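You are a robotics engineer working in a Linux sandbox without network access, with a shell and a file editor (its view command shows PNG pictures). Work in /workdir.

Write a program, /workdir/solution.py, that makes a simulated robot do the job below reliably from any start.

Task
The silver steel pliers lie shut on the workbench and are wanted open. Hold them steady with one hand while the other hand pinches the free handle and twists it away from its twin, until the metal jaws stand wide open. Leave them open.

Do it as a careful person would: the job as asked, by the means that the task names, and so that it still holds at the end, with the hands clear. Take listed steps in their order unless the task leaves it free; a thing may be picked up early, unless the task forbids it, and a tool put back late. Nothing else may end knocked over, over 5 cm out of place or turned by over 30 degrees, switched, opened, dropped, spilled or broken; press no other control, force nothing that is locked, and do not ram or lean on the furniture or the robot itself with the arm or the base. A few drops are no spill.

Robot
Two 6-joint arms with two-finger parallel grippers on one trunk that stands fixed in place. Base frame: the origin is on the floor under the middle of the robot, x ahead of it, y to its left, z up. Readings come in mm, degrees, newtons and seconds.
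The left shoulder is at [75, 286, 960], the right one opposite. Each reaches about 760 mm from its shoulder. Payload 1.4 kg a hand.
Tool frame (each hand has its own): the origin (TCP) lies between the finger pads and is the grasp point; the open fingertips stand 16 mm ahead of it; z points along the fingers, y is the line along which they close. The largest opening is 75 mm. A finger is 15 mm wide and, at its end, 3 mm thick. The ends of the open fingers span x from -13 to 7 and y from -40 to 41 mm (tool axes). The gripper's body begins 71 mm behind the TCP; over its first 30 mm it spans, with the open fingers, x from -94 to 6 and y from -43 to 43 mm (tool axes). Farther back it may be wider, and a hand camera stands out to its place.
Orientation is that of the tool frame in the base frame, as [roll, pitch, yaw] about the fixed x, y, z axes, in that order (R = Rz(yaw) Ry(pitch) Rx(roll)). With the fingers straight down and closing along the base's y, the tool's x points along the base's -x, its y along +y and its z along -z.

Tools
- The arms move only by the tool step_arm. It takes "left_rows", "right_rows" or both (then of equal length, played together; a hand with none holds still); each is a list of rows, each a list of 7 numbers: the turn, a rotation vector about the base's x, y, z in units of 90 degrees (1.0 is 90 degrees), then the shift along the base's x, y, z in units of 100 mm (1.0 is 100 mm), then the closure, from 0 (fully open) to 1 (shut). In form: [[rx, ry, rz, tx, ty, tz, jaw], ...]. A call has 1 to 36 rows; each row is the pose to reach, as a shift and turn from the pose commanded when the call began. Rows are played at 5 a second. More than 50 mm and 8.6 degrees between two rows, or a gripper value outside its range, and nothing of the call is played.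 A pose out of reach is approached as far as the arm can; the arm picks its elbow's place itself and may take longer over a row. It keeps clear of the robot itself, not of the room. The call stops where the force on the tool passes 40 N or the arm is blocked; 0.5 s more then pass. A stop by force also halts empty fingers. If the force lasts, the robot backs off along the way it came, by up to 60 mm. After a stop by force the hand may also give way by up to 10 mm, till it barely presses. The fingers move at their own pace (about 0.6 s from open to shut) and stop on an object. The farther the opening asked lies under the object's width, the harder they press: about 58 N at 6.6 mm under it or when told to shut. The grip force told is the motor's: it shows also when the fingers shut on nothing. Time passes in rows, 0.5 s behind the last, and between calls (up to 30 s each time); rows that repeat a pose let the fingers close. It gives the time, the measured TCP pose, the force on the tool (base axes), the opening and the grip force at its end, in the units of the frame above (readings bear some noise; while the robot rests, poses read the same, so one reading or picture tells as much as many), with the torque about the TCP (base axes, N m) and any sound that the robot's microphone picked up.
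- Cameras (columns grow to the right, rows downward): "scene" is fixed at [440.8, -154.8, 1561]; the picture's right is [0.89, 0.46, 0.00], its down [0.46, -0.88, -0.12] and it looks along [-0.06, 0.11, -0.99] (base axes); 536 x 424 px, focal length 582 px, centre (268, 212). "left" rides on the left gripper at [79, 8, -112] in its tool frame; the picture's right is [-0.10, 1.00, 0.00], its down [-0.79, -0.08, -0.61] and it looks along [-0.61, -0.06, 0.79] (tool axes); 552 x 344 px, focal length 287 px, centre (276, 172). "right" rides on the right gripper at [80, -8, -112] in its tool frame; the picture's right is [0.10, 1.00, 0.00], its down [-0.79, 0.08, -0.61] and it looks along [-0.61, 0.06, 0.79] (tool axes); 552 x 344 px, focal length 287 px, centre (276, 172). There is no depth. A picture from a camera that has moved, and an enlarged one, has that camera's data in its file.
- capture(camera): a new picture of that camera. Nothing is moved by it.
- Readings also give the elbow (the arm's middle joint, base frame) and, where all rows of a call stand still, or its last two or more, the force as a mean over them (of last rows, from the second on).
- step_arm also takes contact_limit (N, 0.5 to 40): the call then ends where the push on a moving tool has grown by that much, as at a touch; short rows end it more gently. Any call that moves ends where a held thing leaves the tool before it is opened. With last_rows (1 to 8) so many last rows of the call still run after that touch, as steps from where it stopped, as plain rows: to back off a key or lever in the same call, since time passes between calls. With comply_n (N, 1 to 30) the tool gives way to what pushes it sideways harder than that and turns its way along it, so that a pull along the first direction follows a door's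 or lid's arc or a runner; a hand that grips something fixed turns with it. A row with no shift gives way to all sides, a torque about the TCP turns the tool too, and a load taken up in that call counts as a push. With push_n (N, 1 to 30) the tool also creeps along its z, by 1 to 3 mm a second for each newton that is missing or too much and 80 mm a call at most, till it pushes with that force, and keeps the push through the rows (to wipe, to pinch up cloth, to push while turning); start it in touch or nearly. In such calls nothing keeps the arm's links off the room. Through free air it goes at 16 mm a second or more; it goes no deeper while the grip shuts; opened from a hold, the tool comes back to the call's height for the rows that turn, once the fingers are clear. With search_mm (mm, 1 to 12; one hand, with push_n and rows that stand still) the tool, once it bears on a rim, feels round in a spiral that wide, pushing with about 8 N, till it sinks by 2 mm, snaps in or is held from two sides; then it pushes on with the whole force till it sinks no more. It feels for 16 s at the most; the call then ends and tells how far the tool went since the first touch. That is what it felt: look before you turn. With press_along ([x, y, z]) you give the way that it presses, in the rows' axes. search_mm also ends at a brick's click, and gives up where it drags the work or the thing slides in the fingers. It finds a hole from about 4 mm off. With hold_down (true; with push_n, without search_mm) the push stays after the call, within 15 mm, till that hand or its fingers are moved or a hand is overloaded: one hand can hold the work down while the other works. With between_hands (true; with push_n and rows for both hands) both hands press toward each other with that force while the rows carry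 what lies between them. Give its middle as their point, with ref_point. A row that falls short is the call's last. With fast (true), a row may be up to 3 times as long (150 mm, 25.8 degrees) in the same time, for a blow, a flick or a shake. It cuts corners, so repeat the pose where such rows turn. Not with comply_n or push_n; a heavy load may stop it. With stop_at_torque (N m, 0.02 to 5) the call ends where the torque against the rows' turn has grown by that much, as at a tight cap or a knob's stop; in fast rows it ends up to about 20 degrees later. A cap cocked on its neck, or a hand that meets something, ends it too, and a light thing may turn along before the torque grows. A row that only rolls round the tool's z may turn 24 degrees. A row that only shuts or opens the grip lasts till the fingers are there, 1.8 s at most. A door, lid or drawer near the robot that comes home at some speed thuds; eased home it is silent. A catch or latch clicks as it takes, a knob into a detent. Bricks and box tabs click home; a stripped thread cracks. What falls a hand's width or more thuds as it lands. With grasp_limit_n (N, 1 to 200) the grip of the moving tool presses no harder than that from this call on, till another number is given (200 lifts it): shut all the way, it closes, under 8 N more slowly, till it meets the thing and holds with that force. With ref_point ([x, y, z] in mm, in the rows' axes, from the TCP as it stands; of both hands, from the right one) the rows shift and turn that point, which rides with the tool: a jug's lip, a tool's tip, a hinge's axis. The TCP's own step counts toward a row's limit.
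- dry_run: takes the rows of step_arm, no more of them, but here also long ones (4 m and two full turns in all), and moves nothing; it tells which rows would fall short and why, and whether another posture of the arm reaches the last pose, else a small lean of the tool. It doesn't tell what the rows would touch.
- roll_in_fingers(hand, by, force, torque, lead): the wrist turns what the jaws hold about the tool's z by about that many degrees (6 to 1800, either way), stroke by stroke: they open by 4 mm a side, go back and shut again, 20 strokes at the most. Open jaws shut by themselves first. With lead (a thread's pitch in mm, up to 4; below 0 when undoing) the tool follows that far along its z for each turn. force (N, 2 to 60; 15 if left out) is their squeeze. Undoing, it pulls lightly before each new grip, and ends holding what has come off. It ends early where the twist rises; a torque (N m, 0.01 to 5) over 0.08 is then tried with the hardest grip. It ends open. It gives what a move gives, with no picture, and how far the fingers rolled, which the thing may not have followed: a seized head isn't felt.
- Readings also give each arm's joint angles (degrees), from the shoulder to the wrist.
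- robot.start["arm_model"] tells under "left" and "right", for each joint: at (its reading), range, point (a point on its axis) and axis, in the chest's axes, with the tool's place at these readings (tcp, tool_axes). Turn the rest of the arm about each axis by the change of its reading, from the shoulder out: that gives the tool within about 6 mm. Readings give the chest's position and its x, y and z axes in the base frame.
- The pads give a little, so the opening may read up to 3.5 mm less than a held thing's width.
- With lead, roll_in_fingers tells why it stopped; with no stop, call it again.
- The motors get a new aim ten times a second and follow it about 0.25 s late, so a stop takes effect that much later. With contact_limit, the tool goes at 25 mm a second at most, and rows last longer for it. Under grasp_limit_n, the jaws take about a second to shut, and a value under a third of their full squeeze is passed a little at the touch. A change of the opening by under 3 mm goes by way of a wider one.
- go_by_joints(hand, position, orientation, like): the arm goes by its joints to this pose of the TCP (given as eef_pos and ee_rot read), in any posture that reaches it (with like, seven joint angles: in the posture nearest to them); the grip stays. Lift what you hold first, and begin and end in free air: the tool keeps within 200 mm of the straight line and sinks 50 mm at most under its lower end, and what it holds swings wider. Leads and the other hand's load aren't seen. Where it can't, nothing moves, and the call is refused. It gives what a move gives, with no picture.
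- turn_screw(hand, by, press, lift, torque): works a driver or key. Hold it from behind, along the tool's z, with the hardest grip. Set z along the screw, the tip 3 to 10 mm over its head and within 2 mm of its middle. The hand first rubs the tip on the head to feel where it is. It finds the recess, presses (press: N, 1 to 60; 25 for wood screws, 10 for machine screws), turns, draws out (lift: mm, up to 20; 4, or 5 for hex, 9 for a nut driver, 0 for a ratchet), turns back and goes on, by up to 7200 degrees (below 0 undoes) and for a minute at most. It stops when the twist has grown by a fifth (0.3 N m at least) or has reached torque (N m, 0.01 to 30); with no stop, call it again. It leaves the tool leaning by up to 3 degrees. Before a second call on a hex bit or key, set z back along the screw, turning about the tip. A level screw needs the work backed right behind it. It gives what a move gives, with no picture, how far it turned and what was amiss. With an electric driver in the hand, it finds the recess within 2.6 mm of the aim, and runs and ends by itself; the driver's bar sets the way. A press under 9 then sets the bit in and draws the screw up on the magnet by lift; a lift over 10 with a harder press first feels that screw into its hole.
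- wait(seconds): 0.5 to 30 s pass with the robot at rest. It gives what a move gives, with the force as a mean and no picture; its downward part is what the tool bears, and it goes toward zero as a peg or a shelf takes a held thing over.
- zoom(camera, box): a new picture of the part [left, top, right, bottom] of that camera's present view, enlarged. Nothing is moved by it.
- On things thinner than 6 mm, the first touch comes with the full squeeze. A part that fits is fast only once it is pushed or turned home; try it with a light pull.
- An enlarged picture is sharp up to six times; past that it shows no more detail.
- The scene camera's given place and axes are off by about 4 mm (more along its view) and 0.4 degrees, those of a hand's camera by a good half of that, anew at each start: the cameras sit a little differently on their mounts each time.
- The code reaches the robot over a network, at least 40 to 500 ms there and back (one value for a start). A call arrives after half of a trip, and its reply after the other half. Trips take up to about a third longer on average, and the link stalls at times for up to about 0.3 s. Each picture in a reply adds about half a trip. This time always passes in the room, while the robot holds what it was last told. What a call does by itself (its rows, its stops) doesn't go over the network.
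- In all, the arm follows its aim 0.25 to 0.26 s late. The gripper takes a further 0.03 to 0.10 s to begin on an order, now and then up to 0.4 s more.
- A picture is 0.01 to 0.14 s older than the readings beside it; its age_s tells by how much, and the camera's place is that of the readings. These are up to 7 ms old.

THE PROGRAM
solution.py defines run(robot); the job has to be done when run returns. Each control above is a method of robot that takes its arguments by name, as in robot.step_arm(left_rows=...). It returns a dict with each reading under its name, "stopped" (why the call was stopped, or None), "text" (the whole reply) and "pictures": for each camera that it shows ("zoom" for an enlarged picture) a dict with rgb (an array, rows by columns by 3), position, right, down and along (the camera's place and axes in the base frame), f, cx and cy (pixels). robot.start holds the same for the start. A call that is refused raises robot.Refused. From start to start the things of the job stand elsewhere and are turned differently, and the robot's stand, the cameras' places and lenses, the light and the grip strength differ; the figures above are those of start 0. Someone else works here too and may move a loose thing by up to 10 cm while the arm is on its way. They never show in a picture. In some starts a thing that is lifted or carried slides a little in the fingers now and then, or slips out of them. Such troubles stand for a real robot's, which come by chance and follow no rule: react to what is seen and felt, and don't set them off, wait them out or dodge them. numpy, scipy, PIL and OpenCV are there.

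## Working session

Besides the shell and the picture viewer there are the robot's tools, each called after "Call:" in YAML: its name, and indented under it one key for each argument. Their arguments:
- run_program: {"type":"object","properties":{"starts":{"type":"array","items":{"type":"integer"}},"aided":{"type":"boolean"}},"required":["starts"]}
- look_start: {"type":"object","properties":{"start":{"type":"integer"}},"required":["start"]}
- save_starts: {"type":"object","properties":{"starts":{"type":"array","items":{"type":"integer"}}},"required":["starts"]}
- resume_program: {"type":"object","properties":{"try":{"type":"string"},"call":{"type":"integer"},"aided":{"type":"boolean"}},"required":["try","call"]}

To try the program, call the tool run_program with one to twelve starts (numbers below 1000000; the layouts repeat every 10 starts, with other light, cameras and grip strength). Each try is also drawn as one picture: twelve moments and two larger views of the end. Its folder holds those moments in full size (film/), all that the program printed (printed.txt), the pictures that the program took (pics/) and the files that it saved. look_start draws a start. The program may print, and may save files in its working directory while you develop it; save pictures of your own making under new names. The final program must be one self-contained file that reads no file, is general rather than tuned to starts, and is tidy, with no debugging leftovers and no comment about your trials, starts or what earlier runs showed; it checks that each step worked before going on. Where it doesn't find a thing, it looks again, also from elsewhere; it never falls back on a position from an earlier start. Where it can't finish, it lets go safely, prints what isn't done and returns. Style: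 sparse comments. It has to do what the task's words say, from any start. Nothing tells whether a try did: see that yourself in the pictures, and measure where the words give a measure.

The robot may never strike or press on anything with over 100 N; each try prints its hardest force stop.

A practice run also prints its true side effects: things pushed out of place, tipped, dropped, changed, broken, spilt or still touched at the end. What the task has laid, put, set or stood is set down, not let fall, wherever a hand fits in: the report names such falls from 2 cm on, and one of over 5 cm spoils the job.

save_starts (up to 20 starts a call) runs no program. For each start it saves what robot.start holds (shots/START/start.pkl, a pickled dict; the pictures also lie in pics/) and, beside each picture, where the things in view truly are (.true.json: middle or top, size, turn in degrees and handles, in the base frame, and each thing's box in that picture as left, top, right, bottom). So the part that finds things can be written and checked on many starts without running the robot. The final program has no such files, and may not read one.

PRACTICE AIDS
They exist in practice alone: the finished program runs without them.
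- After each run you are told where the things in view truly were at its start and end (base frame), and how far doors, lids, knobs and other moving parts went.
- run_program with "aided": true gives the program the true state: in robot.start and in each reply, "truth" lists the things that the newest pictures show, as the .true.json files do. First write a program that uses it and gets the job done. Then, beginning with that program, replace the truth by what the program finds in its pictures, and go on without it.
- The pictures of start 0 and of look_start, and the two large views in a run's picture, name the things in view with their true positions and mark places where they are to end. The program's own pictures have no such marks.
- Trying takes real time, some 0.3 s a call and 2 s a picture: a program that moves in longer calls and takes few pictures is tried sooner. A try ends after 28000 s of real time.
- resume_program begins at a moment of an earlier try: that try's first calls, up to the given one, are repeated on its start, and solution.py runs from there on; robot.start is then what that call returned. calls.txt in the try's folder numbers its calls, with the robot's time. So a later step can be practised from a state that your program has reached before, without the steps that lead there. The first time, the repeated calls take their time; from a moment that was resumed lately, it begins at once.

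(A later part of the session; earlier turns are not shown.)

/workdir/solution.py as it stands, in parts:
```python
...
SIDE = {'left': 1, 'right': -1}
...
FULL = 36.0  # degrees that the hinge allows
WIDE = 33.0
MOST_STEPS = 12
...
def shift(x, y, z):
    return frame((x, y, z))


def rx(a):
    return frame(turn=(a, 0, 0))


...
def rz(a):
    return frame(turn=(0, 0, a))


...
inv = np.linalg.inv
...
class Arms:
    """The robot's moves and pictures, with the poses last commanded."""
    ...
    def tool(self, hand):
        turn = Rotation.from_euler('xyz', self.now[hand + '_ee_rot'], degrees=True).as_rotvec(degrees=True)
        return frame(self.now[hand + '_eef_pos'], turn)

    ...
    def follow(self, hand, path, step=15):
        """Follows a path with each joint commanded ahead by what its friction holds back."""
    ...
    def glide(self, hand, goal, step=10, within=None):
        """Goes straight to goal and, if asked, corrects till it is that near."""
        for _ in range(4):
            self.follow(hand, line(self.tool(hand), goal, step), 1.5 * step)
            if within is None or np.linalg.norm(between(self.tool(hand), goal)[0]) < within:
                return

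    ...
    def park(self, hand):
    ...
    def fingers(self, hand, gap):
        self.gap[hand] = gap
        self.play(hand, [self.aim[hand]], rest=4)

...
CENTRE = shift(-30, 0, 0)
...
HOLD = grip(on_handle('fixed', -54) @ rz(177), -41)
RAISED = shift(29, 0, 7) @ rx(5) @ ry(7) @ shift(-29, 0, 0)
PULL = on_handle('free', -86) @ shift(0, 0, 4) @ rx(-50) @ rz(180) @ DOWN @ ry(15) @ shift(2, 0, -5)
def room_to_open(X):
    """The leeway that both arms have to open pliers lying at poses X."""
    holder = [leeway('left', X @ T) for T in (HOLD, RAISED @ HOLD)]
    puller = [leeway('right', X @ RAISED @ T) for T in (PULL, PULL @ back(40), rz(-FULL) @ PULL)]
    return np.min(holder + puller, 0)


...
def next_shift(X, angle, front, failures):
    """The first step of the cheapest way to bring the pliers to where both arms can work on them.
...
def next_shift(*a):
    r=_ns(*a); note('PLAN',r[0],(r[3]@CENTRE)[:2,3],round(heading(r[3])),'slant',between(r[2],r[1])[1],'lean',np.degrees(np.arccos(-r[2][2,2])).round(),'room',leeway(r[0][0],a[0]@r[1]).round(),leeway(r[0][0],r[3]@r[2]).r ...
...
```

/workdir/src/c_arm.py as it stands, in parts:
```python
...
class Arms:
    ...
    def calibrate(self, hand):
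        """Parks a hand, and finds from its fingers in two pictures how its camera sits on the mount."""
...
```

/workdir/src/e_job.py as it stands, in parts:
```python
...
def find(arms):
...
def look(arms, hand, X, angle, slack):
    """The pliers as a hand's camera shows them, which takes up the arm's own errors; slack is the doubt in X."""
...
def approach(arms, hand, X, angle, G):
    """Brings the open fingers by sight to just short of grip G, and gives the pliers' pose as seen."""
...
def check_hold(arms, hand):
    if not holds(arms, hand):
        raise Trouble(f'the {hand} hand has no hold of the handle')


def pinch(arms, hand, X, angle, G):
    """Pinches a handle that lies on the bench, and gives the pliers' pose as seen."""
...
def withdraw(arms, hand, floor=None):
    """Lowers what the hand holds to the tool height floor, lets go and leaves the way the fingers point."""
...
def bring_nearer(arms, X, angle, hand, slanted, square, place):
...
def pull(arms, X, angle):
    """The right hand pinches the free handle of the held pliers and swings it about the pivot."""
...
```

```bash
cd /workdir && cat src/c_arm.py src/d_plan.py
```

```text
# A finger's outline as its hand's camera sees it, in the tool frame, with y taken from the pad.
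FINGER = np.array([(-35.7, 0.9, -21), (-5, -0.3, 13.5), (5.6, 0.2, 14.2), (6.3, 2.4, 14.1), (7.2, 7.1, -14.7), (7.5, 21.2, -48.8)])


def grid(*spans):
    return np.array(list(itertools.product(*spans)), float)


def finger_match(pic, tool, gap, offsets):
    """How well the fingers' outline suits the picture for each offset of the camera on its mount."""
    log = cv2.GaussianBlur(np.log(pic['rgb'].astype(np.float32) + 10), (0, 0), 1)
    shade = np.dstack([log[..., 1], 3 * (log[..., 1] - log[..., 0])])
    slope = np.dstack([cv2.Sobel(shade, cv2.CV_32F, *d) / 8 for d in ((1, 0), (0, 1))])
    corners = FINGER + [0, gap / 2, 0]
    pairs = np.array([[a + (b - a) * (i + d) / n for d in (0.5, 0.6)]
                      for a, b, n in zip(corners, corners[1:], (8, 3, 2, 10, 8)) for i in range(n)])
    pairs = np.concatenate([pairs, pairs * [1, -1, 1]])
    along = np.diff(project(pic, apply(tool, pairs)), axis=1)[:, 0]
    along /= np.linalg.norm(along, axis=1)[:, None]
    found = sample(slope, project(pic, apply(tool, pairs[:, 0] - offsets[:, None])))
    across = np.linalg.norm(found[..., :2] * along[:, 1:] - found[..., 2:] * along[:, :1], axis=-1)
    return np.nan_to_num(across / (across + 0.15)).sum(1)


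class Arms:
    """The robot's moves and pictures, with the poses last commanded."""

    def __init__(self, robot):
        self.robot = robot
        self.now = robot.start
        self.aim = {hand: self.tool(hand) for hand in SIDE}
        self.gap = {hand: self.width(hand) for hand in SIDE}
        self.mount = {}
        self.adrift = set()  # hands whose commanded pose is only known roughly

    def tool(self, hand):
        turn = Rotation.from_euler('xyz', self.now[hand + '_ee_rot'], degrees=True).as_rotvec(degrees=True)
        return frame(self.now[hand + '_eef_pos'], turn)

    def width(self, hand):
        return self.now[hand + '_width']

    def play(self, hand, path, step=30, rest=1):
        poses = [T for A, B in zip([self.aim[hand]] + path, path) for T in line(A, B, step)]
        poses += poses[-1:] * rest
        jaw = float(np.clip(1 - self.gap[hand] / 75, 0, 1))
        for i in range(0, len(poses), 36):
            part = poses[i:i + 36]
            moves = [between(self.aim[hand], T) for T in part]
            self.now = self.robot.step_arm(**{hand + '_rows': [(w / 90).tolist() + (d / 100).tolist() + [jaw] for d, w in moves]})
            if self.now['stopped']:
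                self.aim[hand] = self.tool(hand)
                self.adrift.add(hand)
                raise Trouble(f"the {hand} hand was stopped: {self.now['stopped']}")
            self.aim[hand] = part[-1]

    def follow(self, hand, path, step=15):
        """Follows a path with each joint commanded ahead by what its friction holds back."""
        at = joints(hand, self.tool(hand))[0]
        lead = np.clip(joints(hand, self.aim[hand])[0] - at, -3 * PLAY, 3 * PLAY)
        poses = []
        for q in joints(hand, np.array(path))[0]:
            way = np.sign(q - at) * (np.abs(q - at) > 0.1)
            lead = np.where(way == 0, lead, way * np.maximum(way * lead, PLAY))
            at = np.where(way == 0, at, q)
            poses.append(tool_at(hand, at + lead))
        self.play(hand, poses, step)

    def glide(self, hand, goal, step=10, within=None):
        """Goes straight to goal and, if asked, corrects till it is that near."""
        for _ in range(4):
            self.follow(hand, line(self.tool(hand), goal, step), 1.5 * step)
            if within is None or np.linalg.norm(between(self.tool(hand), goal)[0]) < within:
                return

    def travel(self, hand, goal):
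        """A long move by the joints that never sinks below its lower end."""
        start = self.tool(hand)
        a, b = joints(hand, start)[0], joints(hand, goal)[0]
        path = [tool_at(hand, q) for q in np.linspace(a, b, int(np.abs(b - a).max() / 4) + 2)[1:]]
        for T in path:
            T[2, 3] = max(T[2, 3], min(start[2, 3], goal[2, 3]))
        self.play(hand, path, 45, rest=2)

    def park(self, hand):
        goal = shift(250, 330 * SIDE[hand], 1000) @ DOWN
        if np.linalg.norm(between(self.tool(hand), goal)[0]) > 25:
            self.travel(hand, goal)
        if hand in self.adrift:
            self.now = self.robot.go_by_joints(hand=hand, position=goal[:3, 3].tolist(), orientation=[180, 0, 180],
                                               like=self.now[hand + '_joint angles'])
            self.aim[hand] = goal
            self.adrift.remove(hand)

    def fingers(self, hand, gap):
        self.gap[hand] = gap
        self.play(hand, [self.aim[hand]], rest=4)

    def calibrate(self, hand):
        """Parks a hand, and finds from its fingers in two pictures how its camera sits on the mount."""
        spread = np.array([1.7, 1.7, 3.2])
        steps = grid(*[np.arange(-3.5, 3.6, 0.25)] * 3)
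        offsets = apply(ry(-30), steps * spread)
        match = -0.2 * (steps ** 2).sum(1)
        for _ in range(2):
            pic = self.robot.capture(camera=hand)['pictures'][hand]
            match += finger_match(pic, self.tool(hand), self.width(hand), offsets)
            self.park(hand)
        self.mount[hand] = offsets[match.argmax()]

    def picture(self, camera, region=None):
        if region is None:
            pic = dict(self.robot.capture(camera=camera)['pictures'][camera])
        else:
            pic = dict(self.robot.zoom(camera=camera, box=region)['pictures']['zoom'])
        hidden = np.zeros(pic['rgb'].shape[:2], np.uint8)
        if camera in SIDE:
            tool = self.tool(camera)
            pic['position'] = np.array(pic['position']) + tool[:3, :3] @ self.mount[camera]
            finger = np.vstack([FINGER, (-60, 0, -48)]) + [0, self.width(camera) / 2, 0]
            for part in (finger, finger * [1, -1, 1], grid((-94, 12), (-45, 45), (-82, -44))):
                points = apply(tool, (part[:, None] + grid(*[(-0.7, 0.7)] * 3)).reshape(-1, 3))
                cv2.fillConvexPoly(hidden, cv2.convexHull(project(pic, points).astype(np.int32)), 1)
        pic['steel'] = np.where(hidden, np.float32('nan'), steel(pic['rgb']))
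        return pic


GAP = 24  # the fingers' opening around a handle
CENTRE = shift(-30, 0, 0)


def on_handle(half, u, angle=0):
    us, vs = SPINE[half]
    slope = (np.interp(u + 6, us, vs) - np.interp(u - 6, us, vs)) / 12
    return rz(-angle * (half == 'free')) @ shift(u, np.interp(u, us, vs), 0) @ rz(np.degrees(np.arctan(slope)))


def grip(handle, lean, tilt=0, skew=0):
    """Tool pose with the fingertips on the bench astride a handle; a lean below zero is toward the camera."""
    rise = (GAP / 2 + 3) * abs(np.sin(np.radians(tilt)))
    return handle @ shift(0, 0, rise) @ rz(skew) @ rx(tilt) @ DOWN @ ry(lean) @ shift(-5.5 if lean < 0 else 5, 0, -16)


def back(mm):
    return shift(0, 0, -mm)


def up(mm, T):
    return shift(0, 0, mm) @ T


# The holder raises the handles a little, so that the puller can lean far out and keep clear of it.
HOLD = grip(on_handle('fixed', -54) @ rz(177), -41)
RAISED = shift(29, 0, 7) @ rx(5) @ ry(7) @ shift(-29, 0, 0)
PULL = on_handle('free', -86) @ shift(0, 0, 4) @ rx(-50) @ rz(180) @ DOWN @ ry(15) @ shift(2, 0, -5)


def room_to_open(X):
    """The leeway that both arms have to open pliers lying at poses X."""
    holder = [leeway('left', X @ T) for T in (HOLD, RAISED @ HOLD)]
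    puller = [leeway('right', X @ RAISED @ T) for T in (PULL, PULL @ back(40), rz(-FULL) @ PULL)]
    return np.min(holder + puller, 0)


def strain(room):
    return np.exp(np.minimum((8 - room) / 4, 30))


def next_shift(X, angle, front, failures):
    """The first step of the cheapest way to bring the pliers to where both arms can work on them.

    Gives the choice (hand, kind of grip), the grip as the fingers come down and once they are shut, and the new place.
    """
    places = np.array([shift(x, y, BENCH) @ rz(yaw) @ inv(CENTRE)
                       for x in (front, front + 15) for y in range(-90, 121, 15) for yaw in range(2, 360, 6)])
    kinds = [(on_handle(half, u, angle) @ rz(flip), lean) for half, u, flip, lean in
             itertools.product(SPINE, (-54, -67, -80), (0, 180), (-42, -35, -27, -18, -5, 12))]
    slants = list(itertools.product((0, -6, 6, -12, 12, -18, 18), (0, -8, 8, -16, 16, -23, 23, -30, 30)))
    square = np.array([grip(*kind) for kind in kinds])
    slanted = np.array([[grip(*kind, *slant) for slant in slants] for kind in kinds])
    low_view = np.array([[(lean / 120) ** 2] for _, lean in kinds])
    at_place = np.array([strain(leeway(hand, places @ square[:, None])) + low_view for hand in SIDE])
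    to_go = 3 * strain(room_to_open(places) - 3)
    for _ in range(3):
        in_hand = (at_place + to_go).min(2)
        to_go = np.minimum(to_go, 1 + (at_place + in_hand[..., None]).min((0, 1)))
    onward = at_place + to_go + np.linalg.norm((places @ CENTRE - X @ CENTRE)[:, :2, 3], axis=1) / 1000
    picks = X @ slanted
    outlying = np.maximum(np.abs((picks @ shift(80, 0, -112))[..., 1, 3]) - 220, 0) / 40
    total = np.array([strain(np.minimum(leeway(hand, picks), leeway(hand, picks @ back(50)))) for hand in SIDE])
    total += outlying + [(tilt / 12) ** 2 + (skew / 18) ** 2 for tilt, skew in slants] + onward.min(2)[..., None]
    for hand, k in failures:
        total[list(SIDE).index(hand), k] += 1
    h, k, s = np.unravel_index(total.argmin(), total.shape)
    if total[h, k, s] > 50:
        raise Trouble('the pliers are out of reach')
    return (list(SIDE)[h], k), slanted[k, s], square[k], places[onward[h, k].argmin()]
```

```bash
cd /workdir && cat src/e_job.py; echo ------; cat dev/wrap.py; echo -----; cat dev/mk.sh; ls dev runs
```

```text
def survey(arms, camera):
    """Searches the whole bench in one camera's view; gives the pliers' pose and opening, or None."""
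    sigma = [5, 5, 0.01, 0.3, 0.3, 5, 5] if camera == 'scene' else [10, 10, 12, 3, 3, 5, 5]
    pic = arms.picture(camera)
    rough = best_fit(pic, search(pic, shift(560, 0, BENCH), 330, range(0, 360, 4), (0, 9, 18, 27, 35), cell=2, keep=6), sigma)
    size = np.array(pic['steel'].shape[::-1])
    uv = project(pic, apply(rough.pose, outline(rough.angle)[0]))
    half = size * np.clip((np.ptp(uv, axis=0) / size).max() * 0.7, 0.1, 0.5)
    middle = np.clip((uv.min(0) + uv.max(0)) / 2, half, size - half)
    fit = Fit(arms.picture(camera, np.r_[middle - half, middle + half].astype(int).tolist()), rough.pose, rough.angle, sigma)
    if fit.sure(140):
        x, y = (fit.pose @ CENTRE)[:2, 3]
        return shift(x, y, BENCH) @ rz(heading(fit.pose)) @ inv(CENTRE), fit.angle


def find(arms):
    found = survey(arms, 'scene')
    for hand, y in (('left', 70), ('right', -70), ('left', 180), ('right', -180)):
        if not found:
            arms.travel(hand, shift(480, y, 880) @ DOWN)
            found = survey(arms, hand) or survey(arms, 'scene')
            arms.park(hand)
    if not found:
        raise Trouble('the pliers are not in sight')
    return found


def look(arms, hand, X, angle, slack):
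    """The pliers as a hand's camera shows them, which takes up the arm's own errors; slack is the doubt in X."""
    pic = arms.picture(hand)
    yaws = np.arange(-5, 6) * slack / 4
    heights = (-slack, 0, slack) if slack > 6 else (0,)
    placings = [p for dz in heights for p in search(pic, up(dz, X), 4 * slack, yaws, [angle], keep=2)]
    fit = best_fit(pic, [(X, angle)] + placings, [slack] * 3 + [slack / 3] * 4)
    if not fit.sure(60):
        raise Trouble(f'the {hand} hand does not see the pliers where they were')
    return fit.pose, fit.angle


def approach(arms, hand, X, angle, G):
    """Brings the open fingers by sight to just short of grip G, and gives the pliers' pose as seen."""
    arms.gap[hand] = GAP
    arms.travel(hand, X @ G @ back(130) @ ry(18))
    X, _ = look(arms, hand, X, angle, 12)
    for short, within in ((55, None), (22, 2.5)):
        arms.glide(hand, X @ G @ back(short), 15, within)
        X, _ = look(arms, hand, X, angle, 3.5)
    return X


def holds(arms, hand):
    return arms.gap[hand] == 0 and 3 < arms.width(hand) < 13


def check_hold(arms, hand):
    if not holds(arms, hand):
        raise Trouble(f'the {hand} hand has no hold of the handle')


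def pinch(arms, hand, X, angle, G):
    """Pinches a handle that lies on the bench, and gives the pliers' pose as seen."""
    X = approach(arms, hand, X, angle, G)
    goal = X @ G
    for _ in range(2):
        if arms.tool(hand)[2, 3] > goal[2, 3] - 1:
            arms.glide(hand, up(-1.5, goal), 5)
    if arms.tool(hand)[2, 3] > goal[2, 3] + 5.5:
        raise Trouble(f'the {hand} fingers did not get down beside the handle')
    arms.fingers(hand, 0)
    check_hold(arms, hand)
    return X


def withdraw(arms, hand, floor=None):
    """Lowers what the hand holds to the tool height floor, lets go and leaves the way the fingers point."""
    with contextlib.suppress(Trouble):
        if floor is not None and holds(arms, hand):
            arms.glide(hand, up(floor - arms.tool(hand)[2, 3], arms.tool(hand)), 3)
    with contextlib.suppress(Trouble):
        arms.fingers(hand, GAP)
    with contextlib.suppress(Trouble):
        if arms.tool(hand)[2, 3] < BENCH + 90:
            arms.glide(hand, arms.tool(hand) @ back(30))
            arms.play(hand, [up(30, arms.aim[hand]) @ back(65)])
    arms.park(hand)


def carry(arms, hand, goal):
    """Carries the pliers just clear of the bench, turning them the way that the wrist allows."""
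    start = arms.tool(hand)
    d, yaw = between(start, goal)[0], heading(goal @ inv(start))
    paths = []
    for turn in (yaw, yaw - np.copysign(360, yaw)):
        tilt = between(start, moved(goal, 0, (0, 0, -turn)))[1]
        steps = np.linspace(0, 1, int(max(abs(turn) / 5, np.linalg.norm(d) / 15)) + 2)
        paths.append([up(12, moved(moved(start, 0, a * tilt), a * d, (0, 0, a * turn))) for a in steps])
    arms.follow(hand, [up(6, start)] + max(paths, key=lambda path: leeway(hand, np.array(path)).min()), 25)
    check_hold(arms, hand)


def bring_nearer(arms, X, angle, hand, slanted, square, place):
    floor = None
    try:
        seen = pinch(arms, hand, X, angle, slanted)
        floor = arms.tool(hand)[2, 3]
        goal = moved(place @ square, *between(X @ slanted, seen @ slanted))
        goal[2, 3] += floor - (seen @ slanted)[2, 3]
        carry(arms, hand, goal)
        floor = goal[2, 3] - 3
    finally:
        withdraw(arms, hand, floor)


def pull(arms, X, angle):
    """The right hand pinches the free handle of the held pliers and swings it about the pivot."""
    G = rz(-angle) @ PULL
    try:
        X = approach(arms, 'right', X, angle, G)
        arms.glide('right', X @ G, 5, within=2)
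        arms.fingers('right', 0)
        for _ in range(3):
            check_hold(arms, 'left')
            check_hold(arms, 'right')
            start, rest = arms.tool('right'), FULL + 0.5 - angle
            arms.follow('right', [X @ rz(-a) @ inv(X) @ start for a in np.linspace(0, rest, int(rest / 3) + 2)[1:]], 8)
            fit = look(arms, 'right', X, FULL - 2, loose=6)
            X, angle = fit.pose, fit.angle
            if angle > FULL - 1.5:
                break
    finally:
        withdraw(arms, 'right')


def hold_and_open(arms, X, angle):
    floor = None
    try:
        seen = pinch(arms, 'left', X, angle, HOLD)
        lying = arms.tool('left') @ inv(HOLD)
        floor = arms.tool('left')[2, 3] - 1
        arms.glide('left', lying @ RAISED @ HOLD, 4, within=3)
        check_hold(arms, 'left')
        pull(arms, X @ inv(seen) @ arms.tool('left') @ inv(HOLD), angle)
        # The free handle stays off the bench till the fingers open, lest it be dragged shut.
        arms.glide('left', lying @ shift(0, 0, 6) @ rx(4) @ HOLD, 4)
    finally:
        withdraw(arms, 'left', floor)


def run(robot):
    arms = Arms(robot)
    front, failures, problem = None, [], 'the jaws did not stay open'
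    for attempt in range(MOST_STEPS + 1):
        choice = None
        try:
            for hand in SIDE:
                arms.park(hand)
            X, angle = find(arms)
            if angle > WIDE:
                print(f'The pliers lie open by {angle:.0f} degrees.')
                return
            if attempt == MOST_STEPS:
                break
            # The pliers go no nearer to the bench's front edge than the arms' reach demands.
            front = front or np.clip((X @ CENTRE)[0, 3], 520, 565)
            if room_to_open(X) > 10:
                hold_and_open(arms, X, angle)
            else:
                choice, *step = next_shift(X, angle, front, failures)
                bring_nearer(arms, X, angle, choice[0], *step)
        except (Trouble, robot.Refused) as trouble:
            problem = str(trouble)
            if choice:
                failures.append(choice)
    print(f'Not done: the pliers are not seen to be wide open ({problem}).')
------


# ---- development wrapper
import pickle, traceback
np.set_printoptions(precision=1,suppress=True,linewidth=200)
LOG=[];TXT=[];ARMS=[]
def note(*a): TXT.append(' '.join(str(x) for x in a))
def tr(r):
    T={t['name']:t for t in r.get('truth',[])};p=T.get('steel pliers');h=T.get('pliers handle',{})
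    return f"TRUE {p.get('centre')} yaw {p.get('yaw')} tilt {p.get('tilt')} z {p.get('foot_top_z')} open {h.get('now')}" if p else ''
_pic=Arms.picture
def _picture(self,camera,region=None):
    p=_pic(self,camera,region); LOG.append(dict(cam=camera,pic={k:v for k,v in p.items() if k!='steel'},hidden=np.packbits(np.isnan(p['steel'])),state={k:v for k,v in self.now.items() if k not in('pictures','text','arm_model')},fits=[])); return p
Arms.picture=_picture
_init=Fit.__init__
def _fit(self,pic,guess,angle,sigma):
    _init(self,pic,guess,angle,sigma); LOG[-1]['fits'].append(dict(pose=self.pose,angle=self.angle,good=self.good,seen=self.seen,guess=guess))
Fit.__init__=_fit
def traced(name,owner=None):
    f=getattr(owner,name) if owner else globals()[name]
    def g(*a,**k):
        arms=a[0]; hand=a[1] if len(a)>1 and isinstance(a[1],str) else None; r=None
        try:
            r=f(*a,**k); return r
        finally:
            s=f"{arms.now['time']:.0f} {name} {hand or ''}"
            if name in('look','survey') and LOG and LOG[-1]['fits']:
                b=max(LOG[-1]['fits'],key=lambda f:f['good'].sum()); s+=f" #{len(LOG)-1} good {b['good'].sum()}/{b['seen'].sum()} ang {b['angle']:.1f}"
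                if name=='look':
                    d,w=between(a[2]@shift(-60,0,0),b['pose']@shift(-60,0,0)); s+=f" d {d} w {w} tip {apply(inv(b['pose'])@arms.tool(hand),[0,0,16])}"
                else: s+=f" at {(b['pose']@CENTRE)[:3,3]} {heading(b['pose']):.0f} room {room_to_open(b['pose']):.0f}"
            elif hand:
                if name=='glide': d,w=between(a[2],arms.tool(hand)); s+=f" err {d} {w}"
                s+=f" lag {between(arms.aim[hand],arms.tool(hand))[0]} F {arms.now[hand+'_ft_force']} w {arms.width(hand)} z {arms.tool(hand)[2,3]:.0f} {tr(arms.now)}"
            note(s)
    if owner: setattr(owner,name,g)
    else: globals()[name]=g
for n in ('look','survey','carry','withdraw'): traced(n)
for n in ('glide','fingers'): traced(n,Arms)
_ns=next_shift
def next_shift(*a):
    r=_ns(*a); note('PLAN',r[0],(r[3]@CENTRE)[:2,3],round(heading(r[3])),'slant',between(r[2],r[1])[1],'lean',np.degrees(np.arccos(-r[2][2,2])).round(),'room',leeway(r[0][0],a[0]@r[1]).round(),leeway(r[0][0],r[3]@r[2]).round()); return r
_ti=Trouble.__init__
def _t(self,*a): note('TROUBLE',*a); Exception.__init__(self,*a)
Trouble.__init__=_t
_run=run
def run(robot):
    try: _run(robot)
    except Exception: note(traceback.format_exc()); print('EXC',traceback.format_exc()[-200:])
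    pickle.dump(LOG,open('log.pkl','wb')); open('trace.txt','w').write('\n'.join(TXT)+'\n')
-----
cd /workdir; cat src/[a-e]_*.py > solution.py; [ "$1" = final ] || cat dev/wrap.py $1 >> solution.py; python3 -m py_compile solution.py && rm -rf __pycache__
dev:
am.py
aq.py
ba.py
base.py
c.png
e1.py
e2.py
e3.py
e4.py
e5.py
feas.py
feas0.pkl
feas10.pkl
feas2.py
feas20.pkl
geo.py
lib.py
m.png
mid.py
mk.sh
mont.py
ol.txt
opt.py
or.txt
rect.py
show.py
t1.py
t2.py
t3.py
t4.py
t5.py
t6.py
t7.py
t8.py
t9.py
t_ik.py
t_vis.py
vis.py
wrap.py

runs:
002_start1
003_start0
004_start0
005_start0
006_start10
006_start11
006_start12
006_start13
006_start14
006_start15
006_start16
006_start17
006_start18
006_start19
007_start0
008_start0
008_start1
009_start8
010_start0
010_start1
010_start2
010_start3
010_start4
010_start5
010_start6
010_start7
010_start9
```

```bash
cd /workdir && ls runs/010_start2 && cat runs/010_start2/trace.txt | cut -c1-220
```

```text
calls.txt
film
film.png
log.pkl
pics
printed.txt
solution.py
trace.txt
6 survey scene #1 good 217/217 ang 0.2 at [ 565.1 -172.2  720. ] -124 room -123
PLAN ('right', np.int64(42)) [565.   0.] -178 slant [ 0. -0. -8.] lean 42.0 room 50.0 18.0
14 look right #2 good 203/205 ang 0.2 d [-14.1   2.9  -8.5] w [-0.3  2.9  0.6] tip [22.6  2.  99.8]
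16 glide right err [ 0.2  0.5 -3. ] [-0.1 -0.1  0.1] lag [-0.5 -3.4  0.9] F [-2.2, -1.0, 1.4] w 23.8 z 766 TRUE [552.0, -163.0, 724.0] yaw 93.0 tilt 0 z [720.0, 728.0] open 0.0
16 look right #3 good 211/215 ang -0.2 d [ 2.  -2.   2.4] w [-0.5 -0.3 -0.4] tip [-23.7   3.   38.9]
21 glide right err [-1.2 -0.7 -1.1] [-0.3  0.1 -0. ] lag [-1.6  0.3 -6.3] F [4.6, 0.2, -2.5] w 23.8 z 745 TRUE [552.0, -163.0, 724.0] yaw 93.0 tilt 0 z [720.0, 728.0] open 0.0
21 look right #4 good 183/187 ang -0.3 d [ 2.  -1.9  1. ] w [-0.  -0.3 -0.2] tip [-43.    7.9  17.8]
24 glide right err [-2.6 -0.6  0. ] [-0.2  0.6 -0.1] lag [-1.8 -1.8  5.5] F [-5.1, -2.2, 2.4] w 23.8 z 729 TRUE [552.0, -163.0, 724.0] yaw 93.0 tilt 0 z [720.0, 728.0] open 0.0
26 fingers right lag [-1.3 -1.6  5.7] F [-1.6, -1.6, 2.2] w 6.1 z 729 TRUE [552.0, -161.0, 724.0] yaw 88.0 tilt 1 z [719.0, 729.0] open 1.0
29 carry right lag [-3.1 -0.7 -0.3] F [-10.6, -7.9, 1.9] w 6.1 z 734 TRUE [555.0, 6.0, 727.0] yaw 43.0 tilt 2 z [721.0, 732.0] open 1.0
31 glide right err [3.7 1.7 6.2] [ 0.2 -0.9 -0.2] lag [ 2.1  2.  10.2] F [-2.3, -2.5, 2.4] w 6.1 z 732 TRUE [559.0, 8.0, 725.0] yaw 43.0 tilt 1 z [719.0, 730.0] open 1.0
33 fingers right lag [ 1.9  2.2 10. ] F [-1.4, -2.2, 2.7] w 24.2 z 732 TRUE [559.0, 8.0, 724.0] yaw 43.0 tilt 0 z [720.0, 728.0] open 1.0
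35 glide right err [3.6 0.5 1. ] [ 0.3 -0.4  0.3] lag [ 1.6 -2.5 -6.3] F [-1.1, -1.4, 0.3] w 24.2 z 756 TRUE [559.0, 8.0, 724.0] yaw 43.0 tilt 0 z [720.0, 728.0] open 1.0
40 withdraw right lag [3.7 0.3 0.3] F [2.9, 0.4, 0.7] w 24.2 z 1000 TRUE [559.0, 8.0, 724.0] yaw 43.0 tilt 0 z [720.0, 728.0] open 1.0
40 survey scene #6 good 217/217 ang 1.0 at [564.2   1.6 720. ] -174 room -94
PLAN ('left', np.int64(42)) [565.  15.] 128 slant [0. 0. 0.] lean 42.0 room 16.0 24.0
48 look left #7 good 203/209 ang 1.0 d [-10.9  -1.8  -3.9] w [-1.  1.  2.] tip [17.2 -4.  96.2]
51 glide left err [-4.2  2.2 -6.4] [ 0.5  0.8 -0.2] lag [-3.5 -1.1  5.2] F [-3.7, 2.3, 0.9] w 23.7 z 767 TRUE [559.0, 8.0, 724.0] yaw 43.0 tilt 0 z [720.0, 728.0] open 1.0
51 look left #8 good 210/211 ang 0.8 d [1.1 1.4 1.1] w [-0.2 -0.  -0.2] tip [-16.3   8.4  36.8]
56 glide left err [-0.1  1.2  0.1] [ 0.   0.1 -0.1] lag [ -4.3   0.4 -10.8] F [9.2, -6.5, -4.0] w 23.7 z 750 TRUE [559.0, 8.0, 724.0] yaw 43.0 tilt 0 z [720.0, 728.0] open 1.0
56 look left #9 good 198/202 ang 0.5 d [-0.1 -1.1  1.3] w [-0.4  0.  -0.1] tip [-43.5  11.1  18.8]
59 glide left err [-0.5 -0.1  1.6] [ 0.3  0.2 -0. ] lag [ 1.2 -2.9  8.9] F [-4.3, 4.0, 1.9] w 23.7 z 735 TRUE [559.0, 8.0, 724.0] yaw 43.0 tilt 0 z [720.0, 728.0] open 1.0
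60 glide left err [ 0.3 -0.5  2. ] [ 0.1  0.  -0.1] lag [ 1.7 -3.1 10.6] F [-2.3, 0.3, 2.0] w 23.7 z 735 TRUE [559.0, 8.0, 724.0] yaw 43.0 tilt 0 z [720.0, 728.0] open 1.0
62 fingers left lag [ 2.3 -4.  10.4] F [-3.2, 1.4, 2.5] w 6.7 z 735 TRUE [558.0, 5.0, 725.0] yaw 44.0 tilt 1 z [719.0, 730.0] open 1.7
66 carry left lag [-2.6  0.8 -0.7] F [-4.8, 2.2, 1.2] w 6.7 z 740 TRUE [560.0, 16.0, 729.0] yaw -14.0 tilt 2 z [723.0, 736.0] open 1.7
68 glide left err [-0.8 -0.1  3.1] [ 0.   0.1 -0.1] lag [-2.7  0.4  6.3] F [-2.9, 0.4, 2.6] w 6.7 z 735 TRUE [560.0, 17.0, 725.0] yaw -14.0 tilt 2 z [719.0, 731.0] open 1.7
70 fingers left lag [-1.7  0.2  5.9] F [-4.8, 2.0, 2.4] w 23.7 z 735 TRUE [560.0, 17.0, 724.0] yaw -14.0 tilt 0 z [720.0, 728.0] open 1.7
71 glide left err [ 1.2 -1.6  1.1] [-0.1 -0.3  0.2] lag [-1.6 -1.5 -5.9] F [3.9, -3.4, -2.1] w 23.7 z 758 TRUE [560.0, 17.0, 724.0] yaw -14.0 tilt 0 z [720.0, 728.0] open 1.7
77 withdraw left lag [ 3.7 -0.3 -0.8] F [2.0, -0.7, 1.4] w 23.7 z 999 TRUE [560.0, 17.0, 724.0] yaw -14.0 tilt 0 z [720.0, 728.0] open 1.7
77 survey scene #11 good 217/217 ang 1.8 at [562.3  18.1 720. ] 129 room 17
85 look left #12 good 214/217 ang 1.7 d [-14.1  -4.7  -3.1] w [-1.1  2.4  1.9] tip [ 22.2 -23.9  97.6]
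88 glide left err [-3.5  3.7 -5.5] [ 0.3  0.9 -0.2] lag [-0.1  5.5  2.2] F [-3.3, 2.5, 1.5] w 23.7 z 769 TRUE [560.0, 17.0, 724.0] yaw -14.0 tilt 0 z [720.0, 728.0] open 1.7
88 look left #13 good 199/199 ang 1.5 d [0.2 0.1 0.8] w [-0.2 -0.  -0.3] tip [-16.9 -13.2  38.8]
91 glide left err [ 0.2  1.2 -1. ] [0.1 0.1 0.4] lag [ -5.6   1.4 -11.4] F [-1.3, -0.7, -2.1] w 23.7 z 749 TRUE [560.0, 17.0, 724.0] yaw -14.0 tilt 0 z [720.0, 728.0] open 1.7
91 look left #14 good 187/188 ang 1.4 d [1.7 3.  1.1] w [ 0.  -0.   0.2] tip [-44.1 -12.9  18. ]
94 glide left err [ 1.5 -0.2  2.5] [ 0.   0.  -0.1] lag [3.  0.9 7.3] F [-5.0, 3.9, 2.0] w 23.7 z 735 TRUE [560.0, 17.0, 724.0] yaw -14.0 tilt 0 z [720.0, 728.0] open 1.7
95 glide left err [ 1.3 -0.4  2.1] [ 0.   0.  -0.1] lag [ 5.2 -0.3 10.5] F [-3.4, 2.0, 3.4] w 23.7 z 734 TRUE [560.0, 17.0, 724.0] yaw -14.0 tilt 0 z [720.0, 728.0] open 1.7
97 fingers left lag [ 5.5 -0.9 10.8] F [-1.4, 0.4, 3.2] w 7.4 z 735 TRUE [561.0, 18.0, 724.0] yaw -15.0 tilt 1 z [719.0, 730.0] open 2.6
102 glide left err [ 1.   2.3 -1.1] [ 0.5 -0.   0.2] lag [ -9.6   2.2 -17.2] F [-1.3, 1.1, -2.7] w 7.4 z 748 TRUE [561.0, 20.0, 737.0] yaw -14.0 tilt 9 z [725.0, 748.0] open 4.1
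106 look right #15 good 115/117 ang 3.2 d [-13.4   2.1  -9.5] w [-0.7  1.4 -2.1] tip [-134.1   88.1   79.7]
109 glide right err [ 2.  -1.3  0.5] [ 0.2 -0.2 -0.2] lag [ 4.1 -2.2  8.2] F [0.3, -0.2, 2.2] w 24.2 z 781 TRUE [561.0, 20.0, 737.0] yaw -14.0 tilt 9 z [726.0, 749.0] open 4.1
109 look right #16 good 121/121 ang 3.5 d [ 1.8 -1.4  0.1] w [-0.6  1.   0.4] tip [-98.5  47.   31.3]
111 glide right err [-1.8  0.1  0. ] [-0.   0.4 -0.2] lag [ 1.6 -2.3  7.2] F [-9.8, -2.9, 2.7] w 24.2 z 757 TRUE [561.0, 20.0, 737.0] yaw -14.0 tilt 9 z [726.0, 749.0] open 4.1
111 look right #17 good 102/105 ang 2.9 d [ 0.6 -0.   1.5] w [ 0.1 -0.8 -0.5] tip [-86.   24.3   9.8]
116 glide right err [ 0.9 -0.9  0.9] [-0.1 -0.3 -0.2] lag [-4.3  0.3 -8.4] F [4.1, 1.3, -2.2] w 24.2 z 743 TRUE [562.0, 20.0, 738.0] yaw -14.0 tilt 9 z [726.0, 749.0] open 4.0
118 fingers right lag [-4.5  0.3 -8. ] F [3.3, 1.2, 0.3] w 9.4 z 744 TRUE [562.0, 20.0, 738.0] yaw -14.0 tilt 10 z [727.0, 750.0] open 3.9
122 look right #18 good 101/107 ang 33.5 d [-1.8 -5.8 -3.5] w [-1.2  0.7 -1.4] tip [-61.3  48.6  -1.4]
123 look right #19 good 103/109 ang 33.3 d [-2.2 -2.4 -0.7] w [-0.  -0.2 -1.5] tip [-61.5  49.6  -0.4]
125 look right #20 good 103/109 ang 33.2 d [-3.1 -1.7 -0. ] w [-0.1  0.2 -0.8] tip [-62.   49.   -0.9]
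128 fingers right lag [ 0.7 -5.2 -8.7] F [-1.1, 0.0, 0.2] w 23.5 z 742 TRUE [559.0, 19.0, 738.0] yaw -16.0 tilt 9 z [727.0, 749.0] open 36.0
130 glide right err [-1.9  2.2  1.2] [ 0.1 -0.2 -0.3] lag [-0.5 -1.  -5.8] F [3.6, 0.5, -3.0] w 23.5 z 764 TRUE [559.0, 19.0, 738.0] yaw -16.0 tilt 9 z [727.0, 749.0] open 36.0
138 withdraw right lag [-0.2  0.3 -3.5] F [-0.7, 0.9, -2.5] w 23.5 z 996 TRUE [560.0, 20.0, 739.0] yaw -15.0 tilt 9 z [728.0, 750.0] open 36.0
140 glide left err [-3.3  3.2 -3.7] [0.6 0.4 0.2] lag [-0.4  2.9  3.5] F [-5.5, 2.8, 1.4] w 7.4 z 736 TRUE [558.0, 22.0, 726.0] yaw -15.0 tilt 7 z [714.0, 738.0] open 35.9
142 glide left err [ 1.3 -0.9  2.1] [-0.  -0.1 -0. ] lag [1.2 1.9 7.3] F [-6.0, 3.8, 2.4] w 7.4 z 736 TRUE [559.0, 21.0, 726.0] yaw -15.0 tilt 7 z [714.0, 738.0] open 35.9
144 fingers left lag [-1.7 -0.6  7.5] F [-4.4, 2.1, 3.7] w 24.3 z 736 TRUE [559.0, 21.0, 724.0] yaw -15.0 tilt 0 z [720.0, 728.0] open 35.8
145 glide left err [ 3.3 -0.1  0.3] [-0.3 -0.6 -0.1] lag [-1.   0.3 -7.5] F [8.0, -3.8, -4.1] w 24.3 z 759 TRUE [559.0, 21.0, 724.0] yaw -15.0 tilt 0 z [720.0, 728.0] open 35.8
152 withdraw left lag [ 0.9 -3.3  0.9] F [1.9, -0.1, 0.9] w 24.3 z 1001 TRUE [559.0, 21.0, 724.0] yaw -15.0 tilt 0 z [720.0, 728.0] open 35.8
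152 survey scene #22 good 214/217 ang 36.0 at [561.5  22.2 720. ] 129 room 19
```

View /workdir/runs/010_start2/film.png

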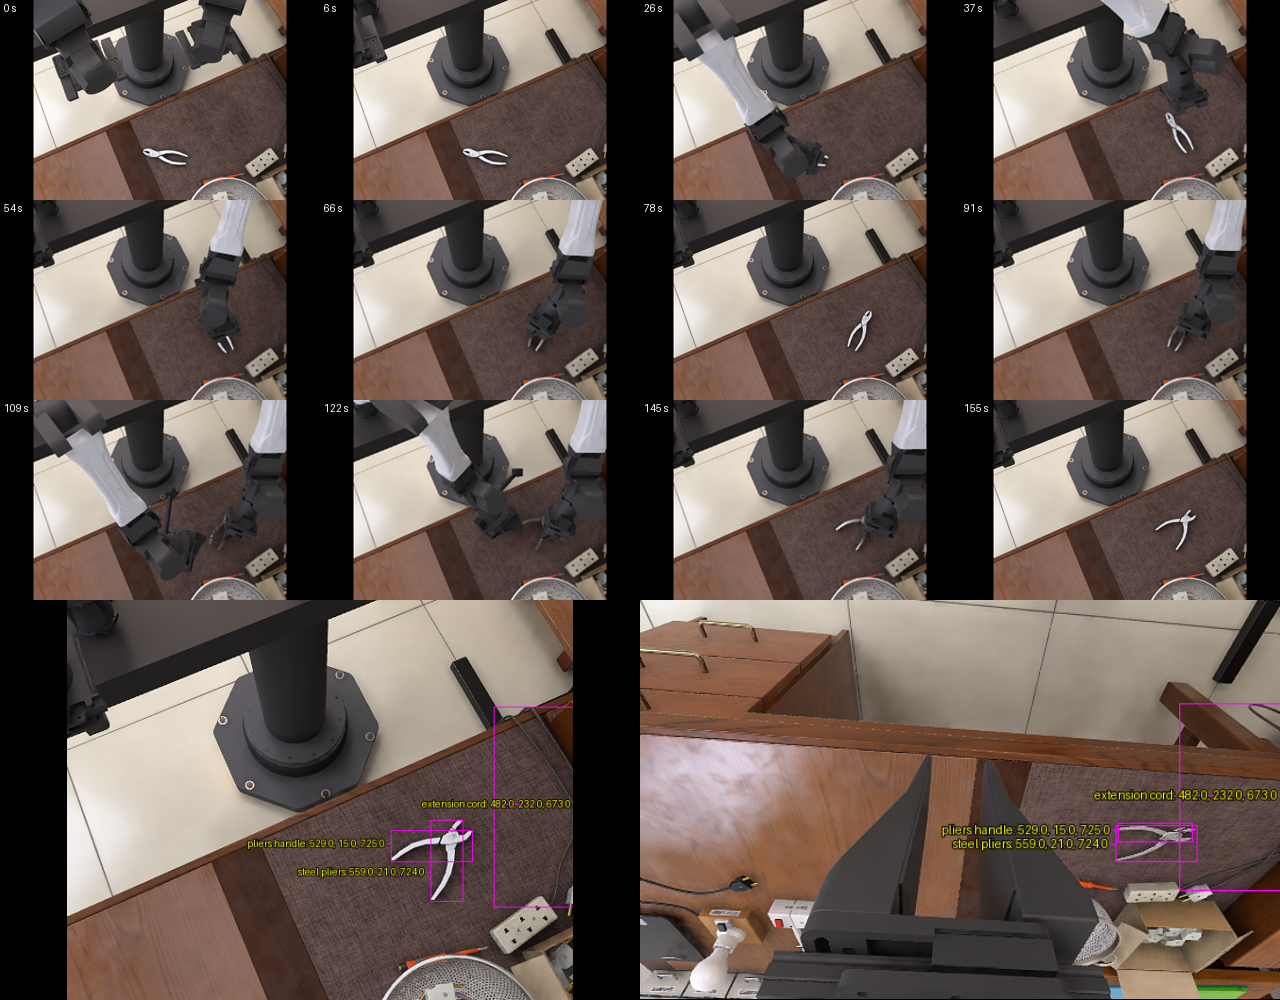

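```bash
cd /workdir && python3 - <<'EOF'
import re
s=open('src/e_job.py').read()
i=s.index('def pull(arms'); 
s=s[:i]+'''def pull(arms, X, angle):
    """The right hand pinches the free handle of the held pliers and swings it about the pivot."""
    G = rz(-angle) @ PULL
    try:
        X = approach(arms, 'right', X, angle, G)
        arms.glide('right', X @ G, 5, within=2)
        arms.fingers('right', 0)
        for _ in range(3):
            check_hold(arms, 'left')
            check_hold(arms, 'right')
            start, rest = arms.tool('right'), FULL + 0.5 - angle
            arms.follow('right', [X @ rz(-a) @ inv(X) @ start for a in np.linspace(0, rest, int(rest / 3) + 2)[1:]], 8)
            with contextlib.suppress(Trouble):
                look(arms, 'left', arms.tool('left') @ inv(HOLD), FULL - 2, 6)
            X, angle = look(arms, 'right', X, FULL - 2, 6)
            if angle > FULL - 1.5:
                break
    finally:
        withdraw(arms, 'right')


def hold_and_open(arms, X, angle):
    """The left hand holds the pliers by one handle for the right to open, and lays them down again."""
    floor = None
    try:
        seen = pinch(arms, 'left', X, angle, HOLD)
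        lying = arms.tool('left') @ inv(HOLD)
        floor = arms.tool('left')[2, 3] - 1
        try:
            arms.glide('left', lying @ RAISED @ HOLD, 4, within=3)
            check_hold(arms, 'left')
            held, angle = look(arms, 'left', arms.tool('left') @ inv(HOLD), angle, 6)
            pull(arms, X @ inv(seen) @ held, angle)
        finally:
            # The free handle stays off the bench till the fingers open, lest it be dragged shut.
            arms.glide('left', lying @ shift(0, 0, 6) @ rx(4) @ HOLD, 4)
    finally:
        withdraw(arms, 'left', floor)


def run(robot):
    arms = Arms(robot)
    front, failures, problem = None, [], 'the jaws did not stay open'
    for attempt in range(MOST_STEPS + 1):
        choice = None
        try:
            for hand in SIDE:
                if hand not in arms.mount:
                    arms.calibrate(hand)
                arms.park(hand)
            X, angle = find(arms)
            if angle > WIDE:
                print(f'The pliers lie open by {angle:.0f} degrees.')
                return
            if attempt == MOST_STEPS:
                break
            # The pliers go no nearer to the bench's front edge than the arms' reach demands.
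            front = front or np.clip((X @ CENTRE)[0, 3], 520, 565)
            if room_to_open(X) > 10:
                hold_and_open(arms, X, angle)
            else:
                choice, *step = next_shift(X, angle, front, failures)
                bring_nearer(arms, X, angle, choice[0], *step)
        except (Trouble, robot.Refused) as trouble:
            problem = str(trouble)
            if choice:
                failures.append(choice)
    print(f'Not done: the pliers are not seen to be wide open ({problem}).')
'''
s=s.replace("look(arms, hand, X, angle, 3.5)","look(arms, hand, X, angle, 4.5)")
open('src/e_job.py','w').write(s)
EOF
sh dev/mk.sh && wc solution.py
```

```text
  670  3944 30096 solution.py
```

Call:
run_program:
  starts: [0,1,6,7]
  aided: true

```text
start 0: the program ran to its end; ended at 426 s after 243 calls; force stops 0; side effects: pliers was pushed out of place; picture: runs/011_start0/film.png
truly, at the start (base frame, mm): steel pliers middle [516.0, -96.0, 724.0], turned -81.0 degrees; pliers handle middle [509.0, -85.0, 725.0], turned to 0.0 degrees (shut 0.0, open 36.0); extension cord middle [482.0, 282.0, 673.0]
truly, at the end (base frame, mm): steel pliers middle [508.0, -14.0, 724.0], turned -24.0 degrees; pliers handle middle [493.0, -15.0, 725.0], turned to 4.8 degrees (shut 0.0, open 36.0); extension cord middle [482.0, 282.0, 673.0]
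truly, parts that move: pliers handle turns from 0 (shut) to 36 (open) degrees: 0 at the start, -0.4 to 4.9 on the way, 4.8 at the end; right box flap turns from 0 (shut) to 212 (open) degrees: 212 at the start, 212 to 212 on the way, 212 at the end
Not done: the pliers are not seen to be wide open (the right hand does not see the pliers where they were).

start 1: the program ran to its end; ended at 163 s after 96 calls; force stops 0; side effects: none; picture: runs/011_start1/film.png
truly, at the start (base frame, mm): steel pliers middle [630.0, 94.0, 724.0], turned 157.0 degrees; pliers handle middle [642.0, 94.0, 725.0], turned to 0.0 degrees (shut 0.0, open 36.0); extension cord middle [582.0, 282.0, 673.0]
truly, at the end (base frame, mm): steel pliers middle [563.0, 19.0, 724.0], turned -15.0 degrees; pliers handle middle [534.0, 14.0, 725.0], turned to 34.3 degrees (shut 0.0, open 36.0)
truly, parts that move: pliers handle turns from 0 (shut) to 36 (open) degrees: 0 at the start, -1 to 34.3 on the way, 34.3 at the end; right box flap turns from 0 (shut) to 212 (open) degrees: 212 at the start, 212 to 212 on the way, 212 at the end
The pliers lie open by 34 degrees.

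start 6: the program ran to its end; ended at 128 s after 69 calls; force stops 0; side effects: none; picture: runs/011_start6/film.png
truly, at the start (base frame, mm): steel pliers middle [473.0, -10.0, 724.0], turned -71.0 degrees; pliers handle middle [465.0, -1.0, 725.0], turned to 0.0 degrees (shut 0.0, open 36.0); extension cord middle [482.0, 232.0, 673.0]; orange tester screwdriver middle [680.0, -49.0, 726.0], turned -12.0 degrees; plug cover middle [683.0, 170.0, 731.0], turned 48.0 degrees; three-way socket block middle [687.0, 73.0, 730.0], turned -171.0 degrees; lead plug middle [683.0, 170.0, 724.0], turned 48.0 degrees; brass pin middle [693.0, 148.0, 726.0], turned 48.0 degrees; white plug middle [722.0, -71.0, 740.0], turned 161.0 degrees; white plug middle [728.0, -109.0, 733.0], turned -151.0 degrees; white plug middle [747.0, -150.0, 737.0], turned 85.0 degrees
truly, at the end (base frame, mm): steel pliers middle [515.0, 7.0, 724.0], turned -10.0 degrees; pliers handle middle [485.0, -1.0, 725.0], turned to 36.0 degrees (shut 0.0, open 36.0); extension cord middle [482.0, 232.0, 673.0]
truly, parts that move: pliers handle turns from 0 (shut) to 36 (open) degrees: 0 at the start, -0.3 to 36 on the way, 36 at the end; right box flap turns from 0 (shut) to 212 (open) degrees: 212 at the start, 212 to 212 on the way, 212 at the end
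The pliers lie open by 36 degrees.

start 7: the program ran to its end; ended at 133 s after 64 calls; force stops 0; side effects: none; picture: runs/011_start7/film.png
truly, at the start (base frame, mm): steel pliers middle [522.0, 47.0, 724.0], turned 100.0 degrees; pliers handle middle [528.0, 36.0, 725.0], turned to 0.0 degrees (shut 0.0, open 36.0); extension cord middle [532.0, 332.0, 673.0]; orange tester screwdriver middle [730.0, 51.0, 726.0], turned -12.0 degrees
truly, at the end (base frame, mm): steel pliers middle [524.0, -35.0, 724.0], turned -6.0 degrees; pliers handle middle [495.0, -45.0, 725.0], turned to 34.8 degrees (shut 0.0, open 36.0); extension cord middle [532.0, 332.0, 673.0]
truly, parts that move: pliers handle turns from 0 (shut) to 36 (open) degrees: 0 at the start, -1 to 36 on the way, 34.8 at the end; right box flap turns from 0 (shut) to 212 (open) degrees: 212 at the start, 212 to 212 on the way, 212 at the end
The pliers lie open by 35 degrees.
```

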